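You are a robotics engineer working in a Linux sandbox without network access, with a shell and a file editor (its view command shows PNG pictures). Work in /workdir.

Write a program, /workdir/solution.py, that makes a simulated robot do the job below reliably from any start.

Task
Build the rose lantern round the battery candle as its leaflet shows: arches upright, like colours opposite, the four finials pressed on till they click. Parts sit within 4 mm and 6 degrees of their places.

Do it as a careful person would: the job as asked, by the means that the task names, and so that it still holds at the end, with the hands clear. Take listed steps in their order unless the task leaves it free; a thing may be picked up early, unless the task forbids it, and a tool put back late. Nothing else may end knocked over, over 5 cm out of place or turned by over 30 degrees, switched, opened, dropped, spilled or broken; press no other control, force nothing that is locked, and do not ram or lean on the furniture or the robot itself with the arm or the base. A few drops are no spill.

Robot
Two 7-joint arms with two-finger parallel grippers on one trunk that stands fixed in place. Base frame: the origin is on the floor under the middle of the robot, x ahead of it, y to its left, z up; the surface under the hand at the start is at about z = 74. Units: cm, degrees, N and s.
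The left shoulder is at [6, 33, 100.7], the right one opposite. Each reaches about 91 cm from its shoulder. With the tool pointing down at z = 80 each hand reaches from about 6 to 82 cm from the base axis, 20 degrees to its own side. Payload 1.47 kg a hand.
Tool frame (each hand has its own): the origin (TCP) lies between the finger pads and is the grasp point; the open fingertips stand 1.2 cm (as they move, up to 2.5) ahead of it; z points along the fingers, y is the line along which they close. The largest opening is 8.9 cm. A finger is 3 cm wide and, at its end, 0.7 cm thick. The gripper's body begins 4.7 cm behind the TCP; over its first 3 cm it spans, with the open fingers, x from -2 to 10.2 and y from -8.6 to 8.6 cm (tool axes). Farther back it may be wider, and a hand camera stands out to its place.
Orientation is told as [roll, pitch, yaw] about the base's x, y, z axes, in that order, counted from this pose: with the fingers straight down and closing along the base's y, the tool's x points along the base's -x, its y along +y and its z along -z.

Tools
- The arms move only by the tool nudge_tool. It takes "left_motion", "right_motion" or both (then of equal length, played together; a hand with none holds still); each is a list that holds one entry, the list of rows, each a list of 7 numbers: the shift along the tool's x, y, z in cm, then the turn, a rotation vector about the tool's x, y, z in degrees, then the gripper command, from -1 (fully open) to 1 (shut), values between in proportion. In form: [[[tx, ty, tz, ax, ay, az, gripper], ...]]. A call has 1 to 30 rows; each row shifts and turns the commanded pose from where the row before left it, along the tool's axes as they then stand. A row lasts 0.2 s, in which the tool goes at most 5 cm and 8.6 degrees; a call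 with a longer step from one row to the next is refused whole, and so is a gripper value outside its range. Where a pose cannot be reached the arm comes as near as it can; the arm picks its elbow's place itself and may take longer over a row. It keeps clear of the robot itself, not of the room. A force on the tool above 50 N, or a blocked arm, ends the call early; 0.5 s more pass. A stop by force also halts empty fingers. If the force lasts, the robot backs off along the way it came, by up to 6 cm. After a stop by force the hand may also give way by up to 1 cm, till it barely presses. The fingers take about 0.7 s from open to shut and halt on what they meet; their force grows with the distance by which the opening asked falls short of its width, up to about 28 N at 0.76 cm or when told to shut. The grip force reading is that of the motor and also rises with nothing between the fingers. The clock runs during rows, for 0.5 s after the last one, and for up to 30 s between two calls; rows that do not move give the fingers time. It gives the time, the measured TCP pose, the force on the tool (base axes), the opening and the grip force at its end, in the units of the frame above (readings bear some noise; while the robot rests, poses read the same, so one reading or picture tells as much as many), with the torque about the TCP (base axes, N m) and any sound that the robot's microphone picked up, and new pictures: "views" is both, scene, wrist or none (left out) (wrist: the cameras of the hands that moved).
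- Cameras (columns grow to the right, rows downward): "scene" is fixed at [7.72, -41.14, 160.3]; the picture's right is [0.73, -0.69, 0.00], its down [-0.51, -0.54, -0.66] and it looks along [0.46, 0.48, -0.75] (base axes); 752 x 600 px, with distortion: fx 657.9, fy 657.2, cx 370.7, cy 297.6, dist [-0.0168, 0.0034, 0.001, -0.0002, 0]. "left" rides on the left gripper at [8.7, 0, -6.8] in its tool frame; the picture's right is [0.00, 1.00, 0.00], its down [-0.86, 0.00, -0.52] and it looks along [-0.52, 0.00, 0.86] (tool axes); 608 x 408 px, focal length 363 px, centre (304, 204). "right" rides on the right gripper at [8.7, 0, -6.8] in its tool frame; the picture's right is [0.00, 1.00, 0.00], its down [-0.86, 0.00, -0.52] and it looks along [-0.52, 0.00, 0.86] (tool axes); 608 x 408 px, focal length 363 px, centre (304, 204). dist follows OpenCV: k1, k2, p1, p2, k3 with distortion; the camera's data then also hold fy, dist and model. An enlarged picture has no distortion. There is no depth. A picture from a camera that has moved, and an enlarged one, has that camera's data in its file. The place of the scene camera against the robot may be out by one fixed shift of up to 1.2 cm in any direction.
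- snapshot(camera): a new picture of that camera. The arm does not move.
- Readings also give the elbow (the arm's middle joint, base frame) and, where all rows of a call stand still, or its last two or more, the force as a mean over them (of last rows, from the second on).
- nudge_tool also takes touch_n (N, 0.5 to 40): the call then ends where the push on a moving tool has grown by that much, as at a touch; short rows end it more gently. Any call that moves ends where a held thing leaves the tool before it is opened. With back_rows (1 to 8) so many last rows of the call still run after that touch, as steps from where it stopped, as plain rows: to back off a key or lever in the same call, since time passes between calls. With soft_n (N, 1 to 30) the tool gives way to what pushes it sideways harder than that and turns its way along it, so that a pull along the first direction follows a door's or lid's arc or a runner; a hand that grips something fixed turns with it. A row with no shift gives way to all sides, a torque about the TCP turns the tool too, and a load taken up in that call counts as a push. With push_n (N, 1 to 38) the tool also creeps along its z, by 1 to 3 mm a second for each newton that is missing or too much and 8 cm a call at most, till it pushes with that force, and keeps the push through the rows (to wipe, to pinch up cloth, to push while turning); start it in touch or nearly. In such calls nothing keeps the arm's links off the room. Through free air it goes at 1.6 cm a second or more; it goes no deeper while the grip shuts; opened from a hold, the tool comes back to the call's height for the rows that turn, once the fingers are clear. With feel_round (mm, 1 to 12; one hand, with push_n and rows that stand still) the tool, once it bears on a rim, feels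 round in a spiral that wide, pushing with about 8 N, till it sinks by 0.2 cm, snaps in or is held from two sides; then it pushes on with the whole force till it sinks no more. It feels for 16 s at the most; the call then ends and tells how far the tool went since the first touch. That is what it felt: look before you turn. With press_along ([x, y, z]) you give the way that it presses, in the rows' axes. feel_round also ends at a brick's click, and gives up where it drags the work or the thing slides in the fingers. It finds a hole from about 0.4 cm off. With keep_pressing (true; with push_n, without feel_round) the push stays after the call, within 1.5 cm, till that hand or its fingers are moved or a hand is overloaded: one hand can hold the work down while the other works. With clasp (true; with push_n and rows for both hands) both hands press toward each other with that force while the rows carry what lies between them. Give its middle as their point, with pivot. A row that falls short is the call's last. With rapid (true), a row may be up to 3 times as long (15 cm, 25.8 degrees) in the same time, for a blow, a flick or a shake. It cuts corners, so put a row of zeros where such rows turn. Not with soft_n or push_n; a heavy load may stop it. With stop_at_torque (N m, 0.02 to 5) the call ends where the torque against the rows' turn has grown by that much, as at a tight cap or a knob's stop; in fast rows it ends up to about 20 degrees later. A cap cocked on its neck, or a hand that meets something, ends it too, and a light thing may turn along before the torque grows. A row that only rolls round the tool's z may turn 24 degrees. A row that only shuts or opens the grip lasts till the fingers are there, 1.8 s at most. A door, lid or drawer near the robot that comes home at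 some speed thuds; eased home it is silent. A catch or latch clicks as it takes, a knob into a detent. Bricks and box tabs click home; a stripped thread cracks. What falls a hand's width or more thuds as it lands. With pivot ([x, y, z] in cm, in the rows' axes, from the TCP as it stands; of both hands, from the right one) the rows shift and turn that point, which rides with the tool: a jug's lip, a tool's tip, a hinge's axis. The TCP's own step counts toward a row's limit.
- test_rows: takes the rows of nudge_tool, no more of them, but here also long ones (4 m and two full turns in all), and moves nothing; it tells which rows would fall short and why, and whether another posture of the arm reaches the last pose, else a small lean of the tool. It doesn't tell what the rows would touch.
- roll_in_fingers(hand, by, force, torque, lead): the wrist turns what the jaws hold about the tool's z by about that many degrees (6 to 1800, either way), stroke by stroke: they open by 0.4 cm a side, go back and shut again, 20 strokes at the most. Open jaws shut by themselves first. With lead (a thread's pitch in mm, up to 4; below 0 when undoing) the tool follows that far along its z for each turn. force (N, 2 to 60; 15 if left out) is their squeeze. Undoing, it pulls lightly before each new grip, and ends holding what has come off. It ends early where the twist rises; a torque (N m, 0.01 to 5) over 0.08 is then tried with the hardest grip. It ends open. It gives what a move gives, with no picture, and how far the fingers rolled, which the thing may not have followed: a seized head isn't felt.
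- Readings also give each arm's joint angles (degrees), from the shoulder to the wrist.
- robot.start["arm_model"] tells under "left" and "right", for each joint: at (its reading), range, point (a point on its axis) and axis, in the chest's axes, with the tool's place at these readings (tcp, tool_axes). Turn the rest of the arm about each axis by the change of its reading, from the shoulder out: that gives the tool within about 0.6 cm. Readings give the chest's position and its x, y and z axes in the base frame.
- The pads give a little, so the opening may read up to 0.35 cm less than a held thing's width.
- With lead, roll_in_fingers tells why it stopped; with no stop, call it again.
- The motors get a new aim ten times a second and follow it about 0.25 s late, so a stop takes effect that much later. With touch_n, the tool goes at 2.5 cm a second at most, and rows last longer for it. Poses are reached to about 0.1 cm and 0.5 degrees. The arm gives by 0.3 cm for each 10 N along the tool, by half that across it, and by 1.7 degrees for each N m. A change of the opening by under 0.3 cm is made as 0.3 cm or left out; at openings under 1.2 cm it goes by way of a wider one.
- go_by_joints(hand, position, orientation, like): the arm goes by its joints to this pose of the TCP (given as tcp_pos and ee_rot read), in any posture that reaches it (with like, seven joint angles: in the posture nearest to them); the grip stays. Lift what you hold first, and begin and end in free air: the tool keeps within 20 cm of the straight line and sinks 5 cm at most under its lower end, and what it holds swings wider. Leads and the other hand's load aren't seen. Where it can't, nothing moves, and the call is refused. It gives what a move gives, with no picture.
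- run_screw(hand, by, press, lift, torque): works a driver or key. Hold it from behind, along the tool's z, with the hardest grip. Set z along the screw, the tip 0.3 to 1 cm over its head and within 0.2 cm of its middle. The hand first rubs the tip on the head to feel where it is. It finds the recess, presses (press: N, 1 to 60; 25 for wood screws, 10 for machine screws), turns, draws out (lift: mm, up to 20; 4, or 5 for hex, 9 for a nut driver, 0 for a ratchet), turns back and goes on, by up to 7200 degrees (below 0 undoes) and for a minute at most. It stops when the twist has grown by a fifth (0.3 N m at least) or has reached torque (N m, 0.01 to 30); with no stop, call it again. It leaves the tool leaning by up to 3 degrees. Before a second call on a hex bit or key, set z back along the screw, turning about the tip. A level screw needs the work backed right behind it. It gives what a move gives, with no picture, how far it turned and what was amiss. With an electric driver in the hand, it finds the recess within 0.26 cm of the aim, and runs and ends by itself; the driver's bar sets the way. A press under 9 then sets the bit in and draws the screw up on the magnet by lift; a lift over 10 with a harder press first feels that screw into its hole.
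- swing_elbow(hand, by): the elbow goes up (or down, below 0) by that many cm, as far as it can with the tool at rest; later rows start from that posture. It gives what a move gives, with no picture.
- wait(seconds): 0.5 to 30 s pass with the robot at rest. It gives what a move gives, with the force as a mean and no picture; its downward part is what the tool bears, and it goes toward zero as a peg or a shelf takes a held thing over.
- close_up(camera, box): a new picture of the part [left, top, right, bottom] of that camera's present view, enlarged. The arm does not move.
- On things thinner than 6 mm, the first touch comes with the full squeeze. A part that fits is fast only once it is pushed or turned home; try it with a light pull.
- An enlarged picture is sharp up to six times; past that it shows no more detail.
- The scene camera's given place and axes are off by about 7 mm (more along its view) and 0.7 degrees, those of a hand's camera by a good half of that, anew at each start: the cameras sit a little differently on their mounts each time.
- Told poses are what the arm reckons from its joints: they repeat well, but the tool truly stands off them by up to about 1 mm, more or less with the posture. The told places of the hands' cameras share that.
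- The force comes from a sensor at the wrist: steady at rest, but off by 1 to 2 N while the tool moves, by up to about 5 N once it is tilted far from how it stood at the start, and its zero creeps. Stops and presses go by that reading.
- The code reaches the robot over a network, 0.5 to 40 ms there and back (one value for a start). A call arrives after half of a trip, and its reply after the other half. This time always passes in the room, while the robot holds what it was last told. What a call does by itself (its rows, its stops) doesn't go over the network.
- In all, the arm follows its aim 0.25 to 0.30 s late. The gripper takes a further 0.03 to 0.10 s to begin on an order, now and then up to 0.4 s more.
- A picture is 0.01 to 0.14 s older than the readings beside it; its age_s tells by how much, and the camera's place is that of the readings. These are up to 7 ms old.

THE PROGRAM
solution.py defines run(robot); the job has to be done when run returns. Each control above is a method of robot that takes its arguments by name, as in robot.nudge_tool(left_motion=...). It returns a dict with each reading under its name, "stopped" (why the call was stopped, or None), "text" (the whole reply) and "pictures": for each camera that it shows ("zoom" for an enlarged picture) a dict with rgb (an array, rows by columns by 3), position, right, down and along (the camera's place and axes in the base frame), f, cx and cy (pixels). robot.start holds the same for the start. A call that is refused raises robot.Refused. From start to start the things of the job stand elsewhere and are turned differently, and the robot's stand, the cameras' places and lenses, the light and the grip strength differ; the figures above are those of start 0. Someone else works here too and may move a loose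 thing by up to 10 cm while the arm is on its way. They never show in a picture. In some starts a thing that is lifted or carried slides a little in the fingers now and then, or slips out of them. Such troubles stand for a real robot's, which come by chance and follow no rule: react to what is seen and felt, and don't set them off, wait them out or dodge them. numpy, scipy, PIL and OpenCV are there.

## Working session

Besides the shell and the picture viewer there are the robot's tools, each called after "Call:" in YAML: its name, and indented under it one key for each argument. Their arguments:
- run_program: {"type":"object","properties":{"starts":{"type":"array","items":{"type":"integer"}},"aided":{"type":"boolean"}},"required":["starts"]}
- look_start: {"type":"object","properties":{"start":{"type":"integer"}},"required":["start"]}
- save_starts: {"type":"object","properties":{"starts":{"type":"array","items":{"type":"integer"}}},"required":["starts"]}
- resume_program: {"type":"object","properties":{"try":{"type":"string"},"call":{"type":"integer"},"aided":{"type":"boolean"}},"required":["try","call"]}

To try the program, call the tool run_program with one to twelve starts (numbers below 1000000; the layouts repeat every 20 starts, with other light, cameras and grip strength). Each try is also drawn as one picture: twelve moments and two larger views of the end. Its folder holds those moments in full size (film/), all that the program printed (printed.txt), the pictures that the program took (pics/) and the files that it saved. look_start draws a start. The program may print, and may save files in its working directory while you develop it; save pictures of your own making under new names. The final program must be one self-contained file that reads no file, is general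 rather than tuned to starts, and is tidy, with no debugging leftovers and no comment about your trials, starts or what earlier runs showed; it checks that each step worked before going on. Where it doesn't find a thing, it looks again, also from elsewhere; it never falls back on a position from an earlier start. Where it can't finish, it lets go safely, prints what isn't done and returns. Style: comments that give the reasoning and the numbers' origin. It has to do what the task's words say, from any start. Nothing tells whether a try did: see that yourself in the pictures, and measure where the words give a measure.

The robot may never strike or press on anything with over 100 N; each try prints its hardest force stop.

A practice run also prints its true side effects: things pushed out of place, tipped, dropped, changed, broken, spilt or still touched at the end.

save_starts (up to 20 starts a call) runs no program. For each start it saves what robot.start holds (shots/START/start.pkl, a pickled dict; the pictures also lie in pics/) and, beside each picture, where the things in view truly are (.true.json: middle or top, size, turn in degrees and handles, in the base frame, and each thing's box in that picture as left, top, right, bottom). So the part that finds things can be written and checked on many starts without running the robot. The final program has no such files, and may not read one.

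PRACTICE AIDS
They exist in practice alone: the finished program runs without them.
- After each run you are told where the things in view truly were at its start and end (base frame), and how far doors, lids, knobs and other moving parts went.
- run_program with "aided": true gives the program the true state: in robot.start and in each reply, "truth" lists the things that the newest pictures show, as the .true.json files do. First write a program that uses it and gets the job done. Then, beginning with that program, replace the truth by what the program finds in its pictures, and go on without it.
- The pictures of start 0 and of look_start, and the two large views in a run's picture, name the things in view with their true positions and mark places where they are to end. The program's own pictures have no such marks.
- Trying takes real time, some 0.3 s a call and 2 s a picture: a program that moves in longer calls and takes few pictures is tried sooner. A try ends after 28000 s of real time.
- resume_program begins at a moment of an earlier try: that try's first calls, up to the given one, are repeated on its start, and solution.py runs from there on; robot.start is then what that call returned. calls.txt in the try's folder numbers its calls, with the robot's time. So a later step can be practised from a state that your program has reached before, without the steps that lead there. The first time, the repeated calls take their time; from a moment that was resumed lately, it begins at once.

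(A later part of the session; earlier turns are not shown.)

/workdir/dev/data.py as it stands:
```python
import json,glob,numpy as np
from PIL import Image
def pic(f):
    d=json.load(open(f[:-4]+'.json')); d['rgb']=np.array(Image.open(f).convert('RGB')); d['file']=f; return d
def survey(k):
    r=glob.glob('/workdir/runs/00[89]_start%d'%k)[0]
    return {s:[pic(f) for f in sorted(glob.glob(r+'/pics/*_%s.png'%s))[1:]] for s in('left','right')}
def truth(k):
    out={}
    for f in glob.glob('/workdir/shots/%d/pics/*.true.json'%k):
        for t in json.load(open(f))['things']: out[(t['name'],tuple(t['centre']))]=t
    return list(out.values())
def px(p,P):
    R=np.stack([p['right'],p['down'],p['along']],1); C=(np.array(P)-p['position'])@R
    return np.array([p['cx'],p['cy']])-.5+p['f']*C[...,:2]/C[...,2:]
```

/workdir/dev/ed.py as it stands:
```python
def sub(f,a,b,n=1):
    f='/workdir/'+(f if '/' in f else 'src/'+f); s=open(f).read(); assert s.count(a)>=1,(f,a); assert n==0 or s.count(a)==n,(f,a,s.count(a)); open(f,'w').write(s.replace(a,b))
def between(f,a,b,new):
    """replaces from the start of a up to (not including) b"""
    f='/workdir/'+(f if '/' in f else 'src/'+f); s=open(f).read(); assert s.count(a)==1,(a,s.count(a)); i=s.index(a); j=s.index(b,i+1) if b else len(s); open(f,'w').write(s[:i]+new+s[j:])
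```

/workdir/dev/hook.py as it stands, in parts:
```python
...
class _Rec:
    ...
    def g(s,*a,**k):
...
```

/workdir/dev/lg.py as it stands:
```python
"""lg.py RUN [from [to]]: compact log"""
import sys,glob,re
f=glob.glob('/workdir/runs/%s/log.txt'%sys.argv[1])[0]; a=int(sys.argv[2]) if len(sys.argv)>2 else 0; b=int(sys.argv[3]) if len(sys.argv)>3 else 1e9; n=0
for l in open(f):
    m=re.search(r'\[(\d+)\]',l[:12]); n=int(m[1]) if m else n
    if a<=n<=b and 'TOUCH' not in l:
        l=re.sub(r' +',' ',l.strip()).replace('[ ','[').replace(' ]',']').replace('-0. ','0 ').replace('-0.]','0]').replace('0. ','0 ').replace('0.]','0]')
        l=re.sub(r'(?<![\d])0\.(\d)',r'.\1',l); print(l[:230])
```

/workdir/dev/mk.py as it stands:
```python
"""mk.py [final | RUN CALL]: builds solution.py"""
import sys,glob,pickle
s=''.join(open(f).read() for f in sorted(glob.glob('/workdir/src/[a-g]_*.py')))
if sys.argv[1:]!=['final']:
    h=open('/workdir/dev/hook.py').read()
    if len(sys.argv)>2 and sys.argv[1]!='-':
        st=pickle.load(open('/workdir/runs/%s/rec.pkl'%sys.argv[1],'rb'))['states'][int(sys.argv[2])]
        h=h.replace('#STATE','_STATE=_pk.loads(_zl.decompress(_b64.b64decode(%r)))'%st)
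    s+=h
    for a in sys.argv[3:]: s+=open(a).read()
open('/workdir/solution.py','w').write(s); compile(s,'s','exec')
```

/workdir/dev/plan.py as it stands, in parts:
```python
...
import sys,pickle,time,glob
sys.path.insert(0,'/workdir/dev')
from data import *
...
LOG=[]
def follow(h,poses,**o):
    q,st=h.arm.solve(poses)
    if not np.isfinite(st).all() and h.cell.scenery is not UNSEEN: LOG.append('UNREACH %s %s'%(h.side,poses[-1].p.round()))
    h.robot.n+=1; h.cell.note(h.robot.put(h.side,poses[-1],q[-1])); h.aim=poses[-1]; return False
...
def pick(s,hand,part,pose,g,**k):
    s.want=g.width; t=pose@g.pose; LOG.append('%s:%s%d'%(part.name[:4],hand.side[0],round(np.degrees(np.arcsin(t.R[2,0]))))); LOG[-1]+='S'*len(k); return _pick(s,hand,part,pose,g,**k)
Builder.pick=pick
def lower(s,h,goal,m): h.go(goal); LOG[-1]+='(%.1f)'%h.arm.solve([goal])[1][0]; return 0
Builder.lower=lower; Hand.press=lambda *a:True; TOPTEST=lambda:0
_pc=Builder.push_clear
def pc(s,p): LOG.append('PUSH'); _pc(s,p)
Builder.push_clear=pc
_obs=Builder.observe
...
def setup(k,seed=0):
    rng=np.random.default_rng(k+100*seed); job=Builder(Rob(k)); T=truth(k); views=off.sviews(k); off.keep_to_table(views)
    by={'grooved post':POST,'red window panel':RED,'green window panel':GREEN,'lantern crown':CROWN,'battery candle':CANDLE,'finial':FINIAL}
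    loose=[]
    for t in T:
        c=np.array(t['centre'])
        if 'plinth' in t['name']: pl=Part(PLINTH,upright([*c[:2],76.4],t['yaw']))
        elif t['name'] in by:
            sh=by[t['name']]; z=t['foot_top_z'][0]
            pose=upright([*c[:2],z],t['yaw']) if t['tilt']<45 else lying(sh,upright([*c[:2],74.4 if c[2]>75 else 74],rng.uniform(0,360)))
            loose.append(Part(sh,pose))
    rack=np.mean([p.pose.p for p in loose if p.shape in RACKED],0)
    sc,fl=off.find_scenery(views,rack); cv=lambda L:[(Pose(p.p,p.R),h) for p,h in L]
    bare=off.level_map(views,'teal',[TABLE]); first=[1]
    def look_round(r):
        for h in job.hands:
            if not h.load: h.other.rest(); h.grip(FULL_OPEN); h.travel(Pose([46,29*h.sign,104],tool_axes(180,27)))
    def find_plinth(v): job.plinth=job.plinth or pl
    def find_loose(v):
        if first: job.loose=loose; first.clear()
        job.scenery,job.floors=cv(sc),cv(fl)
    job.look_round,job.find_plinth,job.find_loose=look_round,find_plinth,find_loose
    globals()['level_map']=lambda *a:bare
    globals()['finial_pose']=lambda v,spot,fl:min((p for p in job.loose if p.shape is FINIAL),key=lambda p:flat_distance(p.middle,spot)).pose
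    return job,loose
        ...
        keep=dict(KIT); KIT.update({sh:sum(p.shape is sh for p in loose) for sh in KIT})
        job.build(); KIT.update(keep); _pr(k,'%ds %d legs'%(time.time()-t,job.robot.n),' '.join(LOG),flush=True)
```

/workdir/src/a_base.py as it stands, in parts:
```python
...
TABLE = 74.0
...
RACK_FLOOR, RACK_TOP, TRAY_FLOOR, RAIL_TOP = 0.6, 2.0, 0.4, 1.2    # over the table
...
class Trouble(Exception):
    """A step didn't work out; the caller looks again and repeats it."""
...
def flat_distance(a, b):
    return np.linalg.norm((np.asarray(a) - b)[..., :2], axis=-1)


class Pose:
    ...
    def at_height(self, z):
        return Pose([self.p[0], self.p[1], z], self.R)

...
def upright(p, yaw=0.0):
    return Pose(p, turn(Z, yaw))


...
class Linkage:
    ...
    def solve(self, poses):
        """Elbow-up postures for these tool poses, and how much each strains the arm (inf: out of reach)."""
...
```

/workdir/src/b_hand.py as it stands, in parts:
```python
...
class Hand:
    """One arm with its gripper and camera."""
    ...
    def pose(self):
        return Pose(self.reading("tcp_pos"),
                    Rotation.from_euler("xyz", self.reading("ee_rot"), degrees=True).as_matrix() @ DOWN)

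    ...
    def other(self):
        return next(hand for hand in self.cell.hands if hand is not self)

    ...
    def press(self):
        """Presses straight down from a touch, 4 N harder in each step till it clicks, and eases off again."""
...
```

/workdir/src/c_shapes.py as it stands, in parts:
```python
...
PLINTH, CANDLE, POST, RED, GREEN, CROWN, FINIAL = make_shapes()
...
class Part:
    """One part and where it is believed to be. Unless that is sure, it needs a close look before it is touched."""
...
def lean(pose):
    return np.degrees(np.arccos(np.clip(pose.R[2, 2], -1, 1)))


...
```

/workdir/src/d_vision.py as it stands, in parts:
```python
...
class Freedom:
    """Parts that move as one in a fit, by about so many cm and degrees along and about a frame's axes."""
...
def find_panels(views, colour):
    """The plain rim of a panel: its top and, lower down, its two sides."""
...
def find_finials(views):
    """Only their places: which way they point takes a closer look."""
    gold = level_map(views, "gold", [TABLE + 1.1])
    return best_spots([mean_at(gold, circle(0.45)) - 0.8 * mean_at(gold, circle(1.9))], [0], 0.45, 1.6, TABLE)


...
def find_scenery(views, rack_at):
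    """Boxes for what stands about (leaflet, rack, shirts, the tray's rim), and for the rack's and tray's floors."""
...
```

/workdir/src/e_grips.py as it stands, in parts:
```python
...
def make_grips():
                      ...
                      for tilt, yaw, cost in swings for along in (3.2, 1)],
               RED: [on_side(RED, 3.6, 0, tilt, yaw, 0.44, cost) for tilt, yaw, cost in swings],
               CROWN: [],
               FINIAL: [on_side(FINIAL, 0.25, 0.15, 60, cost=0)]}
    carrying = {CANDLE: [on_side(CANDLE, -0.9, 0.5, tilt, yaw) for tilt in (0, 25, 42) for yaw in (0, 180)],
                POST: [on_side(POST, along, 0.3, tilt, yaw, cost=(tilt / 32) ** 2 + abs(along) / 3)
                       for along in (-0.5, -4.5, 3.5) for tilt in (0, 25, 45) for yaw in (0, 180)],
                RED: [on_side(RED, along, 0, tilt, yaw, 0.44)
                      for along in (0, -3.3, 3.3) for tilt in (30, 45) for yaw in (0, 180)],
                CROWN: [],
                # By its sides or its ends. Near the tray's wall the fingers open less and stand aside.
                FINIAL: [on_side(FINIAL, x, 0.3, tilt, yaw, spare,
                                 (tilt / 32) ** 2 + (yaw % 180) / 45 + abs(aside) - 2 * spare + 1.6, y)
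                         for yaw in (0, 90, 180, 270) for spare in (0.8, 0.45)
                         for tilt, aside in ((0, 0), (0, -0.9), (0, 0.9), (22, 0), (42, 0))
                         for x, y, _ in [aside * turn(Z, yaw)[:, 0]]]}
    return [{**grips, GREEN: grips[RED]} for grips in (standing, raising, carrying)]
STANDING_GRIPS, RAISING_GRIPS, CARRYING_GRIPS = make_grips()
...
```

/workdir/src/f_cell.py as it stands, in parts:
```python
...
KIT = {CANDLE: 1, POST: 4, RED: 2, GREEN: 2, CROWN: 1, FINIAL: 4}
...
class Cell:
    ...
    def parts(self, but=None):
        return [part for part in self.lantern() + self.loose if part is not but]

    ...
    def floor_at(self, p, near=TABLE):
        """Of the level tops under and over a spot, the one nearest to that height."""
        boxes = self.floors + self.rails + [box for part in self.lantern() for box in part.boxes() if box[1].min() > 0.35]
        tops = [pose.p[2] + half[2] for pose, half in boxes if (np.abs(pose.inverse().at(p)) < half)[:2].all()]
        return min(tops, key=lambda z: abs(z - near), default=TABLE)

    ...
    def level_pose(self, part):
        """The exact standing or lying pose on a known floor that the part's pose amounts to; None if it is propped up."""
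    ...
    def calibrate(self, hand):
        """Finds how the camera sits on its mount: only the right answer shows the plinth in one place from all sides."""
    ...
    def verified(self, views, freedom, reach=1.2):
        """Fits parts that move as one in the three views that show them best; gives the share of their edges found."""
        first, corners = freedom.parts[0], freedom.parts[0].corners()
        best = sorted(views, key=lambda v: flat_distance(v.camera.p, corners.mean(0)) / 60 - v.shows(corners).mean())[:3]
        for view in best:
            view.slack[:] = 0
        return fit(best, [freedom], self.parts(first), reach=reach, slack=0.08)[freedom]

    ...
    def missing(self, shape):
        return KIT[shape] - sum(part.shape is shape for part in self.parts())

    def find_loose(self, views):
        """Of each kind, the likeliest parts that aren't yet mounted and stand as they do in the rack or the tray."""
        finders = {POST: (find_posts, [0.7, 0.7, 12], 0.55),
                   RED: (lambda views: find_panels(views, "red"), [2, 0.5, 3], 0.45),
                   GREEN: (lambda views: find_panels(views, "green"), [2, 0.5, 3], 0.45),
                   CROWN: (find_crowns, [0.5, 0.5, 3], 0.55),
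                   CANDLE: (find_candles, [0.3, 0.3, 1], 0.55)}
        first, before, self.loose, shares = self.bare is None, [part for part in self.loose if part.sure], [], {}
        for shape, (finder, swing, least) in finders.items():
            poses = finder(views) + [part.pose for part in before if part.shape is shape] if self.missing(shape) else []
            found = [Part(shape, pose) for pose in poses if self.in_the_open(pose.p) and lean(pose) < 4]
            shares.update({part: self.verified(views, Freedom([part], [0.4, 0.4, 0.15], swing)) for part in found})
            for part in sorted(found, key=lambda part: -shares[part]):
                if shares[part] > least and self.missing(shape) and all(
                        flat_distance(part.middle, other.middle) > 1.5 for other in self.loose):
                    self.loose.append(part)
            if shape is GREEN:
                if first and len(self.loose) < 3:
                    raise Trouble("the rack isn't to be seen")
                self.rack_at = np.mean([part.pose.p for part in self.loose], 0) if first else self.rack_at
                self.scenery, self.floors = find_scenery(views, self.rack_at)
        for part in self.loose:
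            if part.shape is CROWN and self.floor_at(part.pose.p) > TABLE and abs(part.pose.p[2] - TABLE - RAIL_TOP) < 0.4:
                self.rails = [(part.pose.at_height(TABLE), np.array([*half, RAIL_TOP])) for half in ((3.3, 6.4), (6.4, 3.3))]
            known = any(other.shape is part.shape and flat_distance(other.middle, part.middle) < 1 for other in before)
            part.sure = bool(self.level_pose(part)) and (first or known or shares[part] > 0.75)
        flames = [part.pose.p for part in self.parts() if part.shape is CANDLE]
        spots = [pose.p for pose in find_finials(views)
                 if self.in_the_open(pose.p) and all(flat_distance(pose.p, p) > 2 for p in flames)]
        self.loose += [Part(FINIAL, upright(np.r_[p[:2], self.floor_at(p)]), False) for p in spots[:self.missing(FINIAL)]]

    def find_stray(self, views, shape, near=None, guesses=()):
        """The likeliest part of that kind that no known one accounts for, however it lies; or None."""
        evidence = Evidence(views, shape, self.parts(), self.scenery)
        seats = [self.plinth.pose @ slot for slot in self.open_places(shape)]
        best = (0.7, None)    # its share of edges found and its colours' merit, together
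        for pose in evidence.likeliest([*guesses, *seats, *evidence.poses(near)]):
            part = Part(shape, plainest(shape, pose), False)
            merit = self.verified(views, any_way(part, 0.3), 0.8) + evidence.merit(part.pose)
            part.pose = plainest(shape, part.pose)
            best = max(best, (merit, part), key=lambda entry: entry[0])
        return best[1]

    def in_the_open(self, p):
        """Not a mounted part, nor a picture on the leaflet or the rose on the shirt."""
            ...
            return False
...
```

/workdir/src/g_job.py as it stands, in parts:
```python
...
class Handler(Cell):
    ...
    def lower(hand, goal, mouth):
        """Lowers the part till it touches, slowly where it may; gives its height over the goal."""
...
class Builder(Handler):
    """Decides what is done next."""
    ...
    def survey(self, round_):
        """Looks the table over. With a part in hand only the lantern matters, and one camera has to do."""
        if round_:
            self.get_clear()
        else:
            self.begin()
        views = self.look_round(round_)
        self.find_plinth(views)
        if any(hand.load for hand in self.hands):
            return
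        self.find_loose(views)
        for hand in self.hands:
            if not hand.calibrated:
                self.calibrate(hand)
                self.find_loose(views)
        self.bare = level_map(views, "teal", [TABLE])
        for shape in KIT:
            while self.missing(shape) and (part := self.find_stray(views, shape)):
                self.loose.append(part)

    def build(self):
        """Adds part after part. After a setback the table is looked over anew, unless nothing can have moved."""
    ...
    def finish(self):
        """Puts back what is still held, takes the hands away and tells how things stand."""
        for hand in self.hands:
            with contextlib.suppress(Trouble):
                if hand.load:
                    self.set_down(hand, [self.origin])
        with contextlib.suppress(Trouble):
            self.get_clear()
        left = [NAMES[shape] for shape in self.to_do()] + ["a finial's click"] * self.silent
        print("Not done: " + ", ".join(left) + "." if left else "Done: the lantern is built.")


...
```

Call:
resume_program:
  try: "027_start20"
  call: 133
  aided: true

```text
start 20: the program ran to its end; ended at 610 s after 184 calls; force stops 0; side effects: none; picture: runs/029_start20/film.png
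truly, at the start (base frame, cm): lantern plinth middle [50.5, -1.0, 75.2], turned -173.0 degrees; grooved post middle [50.0, 12.0, 81.3], turned -90.0 degrees; red window panel middle [50.2, 22.0, 79.5], turned -90.0 degrees; grooved post middle [55.0, 12.0, 81.3], turned -90.0 degrees; green window panel middle [55.2, 22.0, 79.5], turned -90.0 degrees; grooved post middle [60.0, 12.0, 81.3], turned -90.0 degrees; red window panel middle [60.2, 22.0, 79.5], turned -90.0 degrees; grooved post middle [65.0, 12.0, 81.3], turned -90.0 degrees; green window panel middle [65.2, 22.0, 79.5], turned -90.0 degrees; lantern crown middle [62.0, -21.8, 75.6], turned -90.0 degrees; battery candle middle [60.2, -33.3, 76.3], turned -43.0 degrees; finial middle [41.1, -23.7, 74.8], turned 119.0 degrees; finial middle [52.5, -22.8, 75.2], turned 160.0 degrees; finial middle [53.7, -31.9, 75.2], turned 35.0 degrees; finial middle [48.9, -30.6, 75.2], turned 65.0 degrees; panel rack middle [57.5, 18.0, 75.0], turned -90.0 degrees
truly, at the end (base frame, cm): lantern plinth middle [50.6, -1.1, 75.2], turned -173.0 degrees; grooved post middle [45.6, 2.8, 81.5], turned -84.0 degrees; red window panel middle [50.2, 22.0, 79.5], turned -90.0 degrees; grooved post middle [54.5, 3.9, 81.5], turned -83.0 degrees; green window panel middle [55.2, 22.0, 79.5], turned -90.0 degrees; grooved post middle [55.6, -5.0, 81.5], turned -173.0 degrees; red window panel middle [35.5, -33.8, 74.1], turned 0.0 degrees; grooved post middle [46.6, -6.1, 81.5], turned -173.0 degrees; green window panel middle [65.3, 22.0, 79.5], turned -90.0 degrees; lantern crown middle [62.0, -21.8, 75.6], turned -90.0 degrees; battery candle middle [50.6, -1.1, 77.8], turned 84.0 degrees; finial middle [41.1, -23.7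, 74.8], turned 119.0 degrees; finial middle [52.6, -22.6, 75.2], turned 71.0 degrees; finial middle [53.7, -31.7, 75.2], turned 88.0 degrees; finial middle [49.1, -30.5, 75.2], turned 18.0 degrees; folded cream t-shirt middle [55.5, -50.4, 77.1], turned -89.0 degrees
[317] Not done: red panel, red panel, green panel, green panel, crown, finial, finial, finial, finial.
```

```bash
cd /workdir && python dev/lg.py 029_start20 | cut -c1-190 | grep -v "^\[[0-9]*\] fit" | sed 's/rot \[[^]]*\] //'
```

```text
pick left red(60.2,21.9,79.5|89) tool yaw 89 tilt 0 S0
[138] at [.09 -.03 .07] F [-.6 -.3 0] w 1.84
[139] at [.04 -.03 .06] F [-2.1 -.3 .4] w .2
[162] found plinth(50.5,-1.1,75.2|6) red(50.3,22.1,79.5|89) red?(46.3,38.7,79.5|49) green(65.3,22.0,79.6|89) green(55.2,22.0,79.5|89) crown(62.0,-21.9,75.6|0) finial?(49.0,-30.2,75.6|0) fini
[169] stray red panel red?(46.8,37.3,74.2|L90 h49) 97+77 30+12 0+0 85+60 true err [-.01 -.12 .07] tilt 90
[169] examined red(46.8,37.3,74.2|L90 h49) true err [-.01 -.12 .07] tilt 90
try dict_values([np.float64(3.2455618197972376), np.float64(inf)])
pick left red(46.8,37.3,74.2|L90 h49) tool yaw 49 tilt 30 R2
[174] at [-.06 .03 .07] F [-.5 -.7 2.2] w 8.88
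[175] at [.22 .16 .38] F [-.3 .2 7.4] w 8.04
HELD 8.04
[183] at [-.01 .01 .06] F [-.2 -1.2 2.] w 8.04
try dict_values([np.float64(12.088598977076591), np.float64(4.190636293071162)])
pick right red(35.5,-33.7,74.2|L90 h90) tool yaw -269 tilt 60 R0
[193] at [.02 .18 .08] F [.4 .2 -.1] w 8.88
[194] at [.08 .27 .26] F [.2 1.6 2.9] w 8.04
HELD 8.04
[200] at [.02 -.04 .03] F [.4 .3 .2] w 8.04
try dict_values([np.float64(3.991474377207332), np.float64(1.3827067482902995)])
pick right red(35.5,-33.8,74.1|L90 h90) tool yaw -89 tilt -35 R3
[208] at [-.01 .12 .13] F [.1 .1 .1] w 8.88
[209] at [.1 .27 .43] F [-1.4 .8 8.6] w 8.04
HELD 8.04
[215] at [.07 .01 .04] F [0 .3 .1] w 8.04
try dict_values([np.float64(6.254186151563351), np.float64(3.395588230024967)])
pick right red(35.6,-33.7,74.1|L90 h89) tool yaw 89 tilt 44 R1
[223] at [0 .05 .09] F [-.1 .2 .2] w 8.88
[224] at [.06 .2 .35] F [-.6 .9 9.5] w 8.04
HELD 8.04
[230] at [.05 .02 .05] F [.3 .7 0] w 8.04
try dict_values([np.float64(2.7294619385230448), np.float64(3.4660993517211978)])
pick left red(35.6,-33.7,74.1|L89 h90) tool yaw -269 tilt 29 C0
[240] at [-.03 -.02 .09] F [-.5 -.9 2.4] w 8.88
[241] at [-.01 -.07 .41] F [-.8 -.4 6.6] w 8.04
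HELD 8.04
[247] at [.03 -.02 .02] F [-.3 -.8 2.9] w 8.04
try dict_values([np.float64(inf), np.float64(3.558454164422103)])
pick right red(35.5,-33.8,74.1|L90 h89) tool yaw -90 tilt 44 C3
[257] at [.03 -.17 .14] F [.7 -.8 .8] w 8.88
[258] at [.14 -.33 .37] F [1.3 -2.6 6.3] w 8.04
HELD 8.04
[264] at [-.04 .04 .05] F [.4 -.8 1.5] w 8.04
try dict_values([np.float64(3.313922705468175), np.float64(4.383062769170665)])
pick left red(35.5,-33.7,74.2|L89 h89) tool yaw 89 tilt 14 C12
[274] at [.03 -.1 .04] F [-.5 -.4 1.5] w 8.88
[275] at [.02 -.16 .41] F [-.8 .3 6.] w 8.04
HELD 8.04
[281] at [.04 -.08 -.01] F [-.5 -.5 1.4] w 8.04
try dict_values([np.float64(2.648175720680497), np.float64(3.2241230835745047)])
pick left red(35.5,-33.8,74.1|L90 h89) tool yaw 89 tilt 30 R2
[288] at [-.03 .04 .09] F [-.4 -.6 2.2] w 8.88
[289] at [.01 -.01 .43] F [-.4 -.7 5.5] w 8.04
HELD 8.04
[295] at [-.02 -.02 -.01] F [-.3 -1. 2.2] w 8.04
try dict_values([np.float64(3.9768698850499153), np.float64(1.4411658233991007)])
pick right red(35.5,-33.8,74.1|L89 h89) tool yaw -90 tilt -34 R3
[305] at [.05 .12 .13] F [.3 .2 -.1] w 8.88
[306] at [.19 .31 .42] F [0 2.8 7.3] w 8.04
HELD 8.04
[312] at [.01 -.05 .07] F [.2 .1 .2] w 8.04
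Not done: red panel, red panel, green panel, green panel, crown, finial, finial, finial, finial.
cpu 44 s
```

```bash
cd /workdir && python - <<'EOF'
import sys; sys.path.insert(0,'/workdir/dev')
from ed import *
between('f_cell.py','    def find_loose(self','    def find_stray','''    def find_loose(self, views):
        """Of each kind, the likeliest parts that stand as they do in the rack or the tray; gives the doubtful ones."""
        finders = {POST: (find_posts, [0.7, 0.7, 12], 0.55),
                   RED: (lambda views: find_panels(views, "red"), [2, 0.5, 3], 0.45),
                   GREEN: (lambda views: find_panels(views, "green"), [2, 0.5, 3], 0.45),
                   CROWN: (find_crowns, [0.5, 0.5, 3], 0.55),
                   CANDLE: (find_candles, [0.3, 0.3, 1], 0.55)}
        first, before, self.loose, shares = self.bare is None, [part for part in self.loose if part.sure], [], {}
        for shape, (finder, swing, least) in finders.items():
            poses = finder(views) + [part.pose for part in before if part.shape is shape] if self.missing(shape) else []
            found = [Part(shape, pose) for pose in poses if self.in_the_open(pose.p) and lean(pose) < 4]
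            shares.update({part: self.verified(views, Freedom([part], [0.4, 0.4, 0.15], swing)) for part in found})
            for part in sorted(found, key=lambda part: -shares[part]):
                # At a new place after a mishap, it may only look like one that stands there.
                part.sure = first or shares[part] > 0.8 or any(
                    other.shape is shape and flat_distance(other.middle, part.middle) < 1 for other in before)
                if shares[part] > least and part.sure and self.missing(shape) and all(
                        flat_distance(part.middle, other.middle) > 1.5 for other in self.loose):
                    self.loose.append(part)
            if shape is GREEN:
                if first and len(self.loose) < 3:
                    raise Trouble("the rack isn't to be seen")
                self.rack_at = np.mean([part.pose.p for part in self.loose], 0) if first else self.rack_at
                self.scenery, self.floors = find_scenery(views, self.rack_at)
        for part in self.loose:
            if part.shape is CROWN and self.floor_at(part.pose.p) > TABLE and abs(part.pose.p[2] - TABLE - RAIL_TOP) < 0.4:
                self.rails = [(part.pose.at_height(TABLE), np.array([*half, RAIL_TOP])) for half in ((3.3, 6.4), (6.4, 3.3))]
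            part.sure = bool(self.level_pose(part))
        flames = [part.pose.p for part in self.parts() if part.shape is CANDLE]
        spots = [pose.p for pose in find_finials(views)
                 if self.in_the_open(pose.p) and all(flat_distance(pose.p, p) > 2 for p in flames)]
        self.loose += [Part(FINIAL, upright(np.r_[p[:2], self.floor_at(p)]), False) for p in spots[:self.missing(FINIAL)]]
        return [part for part in shares if not part.sure]

''')
sub('g_job.py','''        self.find_loose(views)
        for hand in self.hands:
            if not hand.calibrated:
                self.calibrate(hand)
                self.find_loose(views)
''','''        doubtful = self.find_loose(views)
        for hand in self.hands:
            if not hand.calibrated:
                self.calibrate(hand)
                doubtful = self.find_loose(views)
''')
sub('g_job.py','''            while self.missing(shape) and (part := self.find_stray(views, shape)):
''','''            guesses = [part.pose for part in doubtful if part.shape is shape]
            while self.missing(shape) and (part := self.find_stray(views, shape, None, guesses)):
''')
sub('e_grips.py','for along in (0, -3.3, 3.3) for tilt in (30, 45) for yaw in (0, 180)]','for along in (0, -3.3, 3.3) for tilt in (15, 30, 45) for yaw in (0, 180)]')
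P='dev/plan.py'
sub(P,"def lower(s,h,goal,m):","def lower(h,goal,m):")
sub(P,"Builder.lower=lower; Hand.press=lambda *a:True; TOPTEST=lambda:0","Builder.lower=staticmethod(lower)\ndef press(h): h.cell.clicks+=1\nHand.press=press")
sub(P,"_pc=Builder.push_clear","_pc=Builder.drag"); sub(P,"Builder.push_clear=pc","Builder.drag=pc\n_tt=Builder.touch_top\ndef tt(s,*a):\n    try: return _tt(s,*a)\n    except NoWay: raise\n    except Trouble: return min(s.hands,key=lambda h:h.aim.p[2])\nBuilder.touch_top=tt; Hand.bear=follow")
sub(P,"loose.append(Part(sh,pose))","loose.append(Part(sh,pose,sh is not FINIAL))")
sub(P,"        job.scenery,job.floors=cv(sc),cv(fl)\n","        job.scenery,job.floors=cv(sc),cv(fl); return []\n    job.find_stray=lambda v,sh,near=None,g=():Part(sh,g[0]) if g else None; job.verified=lambda *a:1\n")
sub(P,"job.build(); KIT","job.build(); job.finish(); KIT")
sub(P,"LOG.append('%s:%s%d'%(part.name[:4],hand.side[0],round(np.degrees(np.arcsin(t.R[2,0]))))); LOG[-1]+='S'*len(k)","LOG.append('%s:%s%s'%(part.name[:2],hand.side[0],[k+str(G[part.shape].index(g)) for k,G in (('S',STANDING_GRIPS),('R',RAISING_GRIPS),('C',CARRYING_GRIPS)) if g in G[part.shape]][0]))")
sub(P,"LOG[-1]+='(%.1f)'%h.arm.solve([goal])[1][0]","st=h.arm.solve([goal])[1][0]; LOG[-1]+='(%.1f)'%st if st>1 else ''")
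EOF
(OMP_NUM_THREADS=1 timeout 560 python dev/plan.py 0 2 4 6 8 10 12 14 16 18 > tmp/p1.txt 2>&1 &  OMP_NUM_THREADS=1 timeout 560 python dev/plan.py 1 3 5 7 9 11 13 15 17 19 > tmp/p2.txt 2>&1; wait); cat tmp/p1.txt tmp/p2.txt | cut -c1-420
```

```text
Traceback (most recent call last):
  File "/workdir/dev/plan.py", line 92, in <module>
    job.build(); job.finish(); KIT.update(keep); _pr(k,'%ds %d legs'%(time.time()-t,job.robot.n),' '.join(LOG),flush=True)
                 ~~~~~~~~~~^^
  File "<string>", line 1996, in finish
  File "<string>", line 1946, in get_clear
  File "/workdir/dev/plan.py", line 19, in follow
    q,st=h.arm.solve(poses)
         ~~~~~~~~~~~^^^^^^^
  File "<string>", line 195, in solve
IndexError: too many indices for array: array is 1-dimensional, but 3 were indexed
Traceback (most recent call last):
  File "/workdir/dev/plan.py", line 92, in <module>
    job.build(); job.finish(); KIT.update(keep); _pr(k,'%ds %d legs'%(time.time()-t,job.robot.n),' '.join(LOG),flush=True)
                 ~~~~~~~~~~^^
  File "<string>", line 1996, in finish
  File "<string>", line 1946, in get_clear
  File "/workdir/dev/plan.py", line 19, in follow
    q,st=h.arm.solve(poses)
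         ~~~~~~~~~~~^^^^^^^
  File "<string>", line 195, in solve
IndexError: too many indices for array: array is 1-dimensional, but 3 were indexed
```

```bash
cd /workdir && python - <<'EOF'
import sys; sys.path.insert(0,'/workdir/dev')
from ed import *
sub('dev/plan.py',"def follow(h,poses,**o):\n","def follow(h,poses,**o):\n    if not poses: return False\n")
EOF
(OMP_NUM_THREADS=1 timeout 570 python dev/plan.py 0 2 4 6 8 10 12 14 16 18 > tmp/p1.txt 2>&1 &  OMP_NUM_THREADS=1 timeout 570 python dev/plan.py 1 3 5 7 9 11 13 15 17 19 > tmp/p2.txt 2>&1; wait); cat tmp/p1.txt tmp/p2.txt | sed 's/Done: the lantern is built./OK/' | cut -c1-420
```

```text
0 111s 346 legs ca:rS1 po:lS0 po:lS0 po:lS0 po:lS0 re:lS0 re:lS0 gr:lS0 gr:lS0 cr:rS1 fi:rC0 fi:lR0 fi:lS0 fi:rC20 fi:rR0 fi:lS1 fi:rC20 fi:rR0 fi:lS1 fi:rC0 fi:lR0 fi:lS0 OK
2 105s 346 legs ca:rS1 po:lS0 po:lS0 po:rS0 po:rS0 re:lS0 re:lS0 gr:lS0 gr:lS0 cr:rS1 fi:rR0 fi:lS1 fi:rC11 fi:rR0 fi:lS1 fi:rC39 fi:lR0 fi:lS0 fi:rC6 fi:lR0 fi:lS0 OK
4 89s 321 legs ca:rS1 po:lS0 po:lS0 po:lS0 po:lS2 re:lS0 re:lS2 gr:lS0 gr:lS2 cr:rS3 fi:rR0 fi:lS1 fi:rC21 fi:lR0 fi:lS0 fi:rC20 fi:lR0 fi:lS0 fi:lR0 fi:rS1 OK
6 83s 319 legs ca:rS1 po:lS0 po:lS0 po:lS0 po:lS2 re:lS0 re:lS0 gr:lS0 gr:lS0 cr:rS3 fi:lR0 fi:rS1 PUSH fi:rR0 fi:lS1 fi:rR0 fi:lS1 fi:rC34 fi:lR0 fi:rS1 OK
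8 94s 320 legs ca:rS1 po:lS0 po:lS0 po:lS0 po:lS0 re:lS0 re:lS0 gr:lS0 gr:lS0 cr:rS1 fi:rR0 fi:lS1 fi:rC20 fi:rR0 fi:lS1 fi:rC0 fi:lR0 fi:lS0 fi:rC5 fi:lR0 fi:lS0 OK
1 104s 338 legs ca:rS1 po:lS0 po:lS0 po:lS0 po:lS0 re:lS0 re:lS0 gr:lS0 gr:lS0 cr:rS1 fi:lR0 noway[l [ 37 -19  82]>[ 33 -18  79] y-175] Trying another way: the left hand has no free way. fi:rC0 fi:rR0 fi:lS1 fi:rC20 fi:rR0 fi:lS1 fi:rR0 fi:lS1 fi:rC12 fi:rR0 fi:lS1 OK
3 101s 334 legs ca:rS1 po:lS0 po:lS0 po:lS0 po:lS0 re:lS0 re:lS0 gr:lS0 gr:lS0 cr:rS1 fi:rC20 fi:lR0 fi:lS0 fi:rC9 fi:rR0 fi:rS0 fi:rC20 fi:lR0 fi:lS0 fi:rC22 fi:lR0 fi:lS0 OK
5 76s 262 legs (3 finial) ca:rS1 po:lS0 po:lS0 po:lS0 po:lS0 re:lS0 re:lS0 gr:lS0 gr:lS0 cr:rS1 fi:lC18 fi:rR0 fi:lS1 fi:rS0 fi:rC33 fi:lR0 fi:rS1 OK
7 104s 359 legs ca:rS1 po:lS0 po:lS0 po:lS0 po:lS0 re:lS0 re:lS0 gr:lS0 gr:lS0 cr:rS1 fi:rC0 fi:rR0 fi:rS1 fi:rC20 fi:lR0 fi:lS1 fi:rC20 fi:lR0 fi:lS1 fi:rC12 fi:lR0 fi:lS1 OK
9 99s 362 legs ca:rS3 po:rS0 po:rS0 po:rS2 po:lS2 re:rS2 re:rS7 gr:rS2 gr:lS5 cr:rS1 fi:rC26 fi:lR0 fi:rS0 fi:rC20 fi:lR0 fi:rS0 PUSH fi:rC0 fi:rR0 fi:rS1 fi:rC20 fi:lR0 fi:rS1 OK
```

```bash
cd /workdir && cat > tmp/p.py <<'EOF'

_P={CANDLE:.5,POST:.35,RED:.4,GREEN:.4,CROWN:.5,FINIAL:.15}
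EOF
python dev/mk.py - - tmp/p.py dev/drop.py
```

```text
(no output)
```

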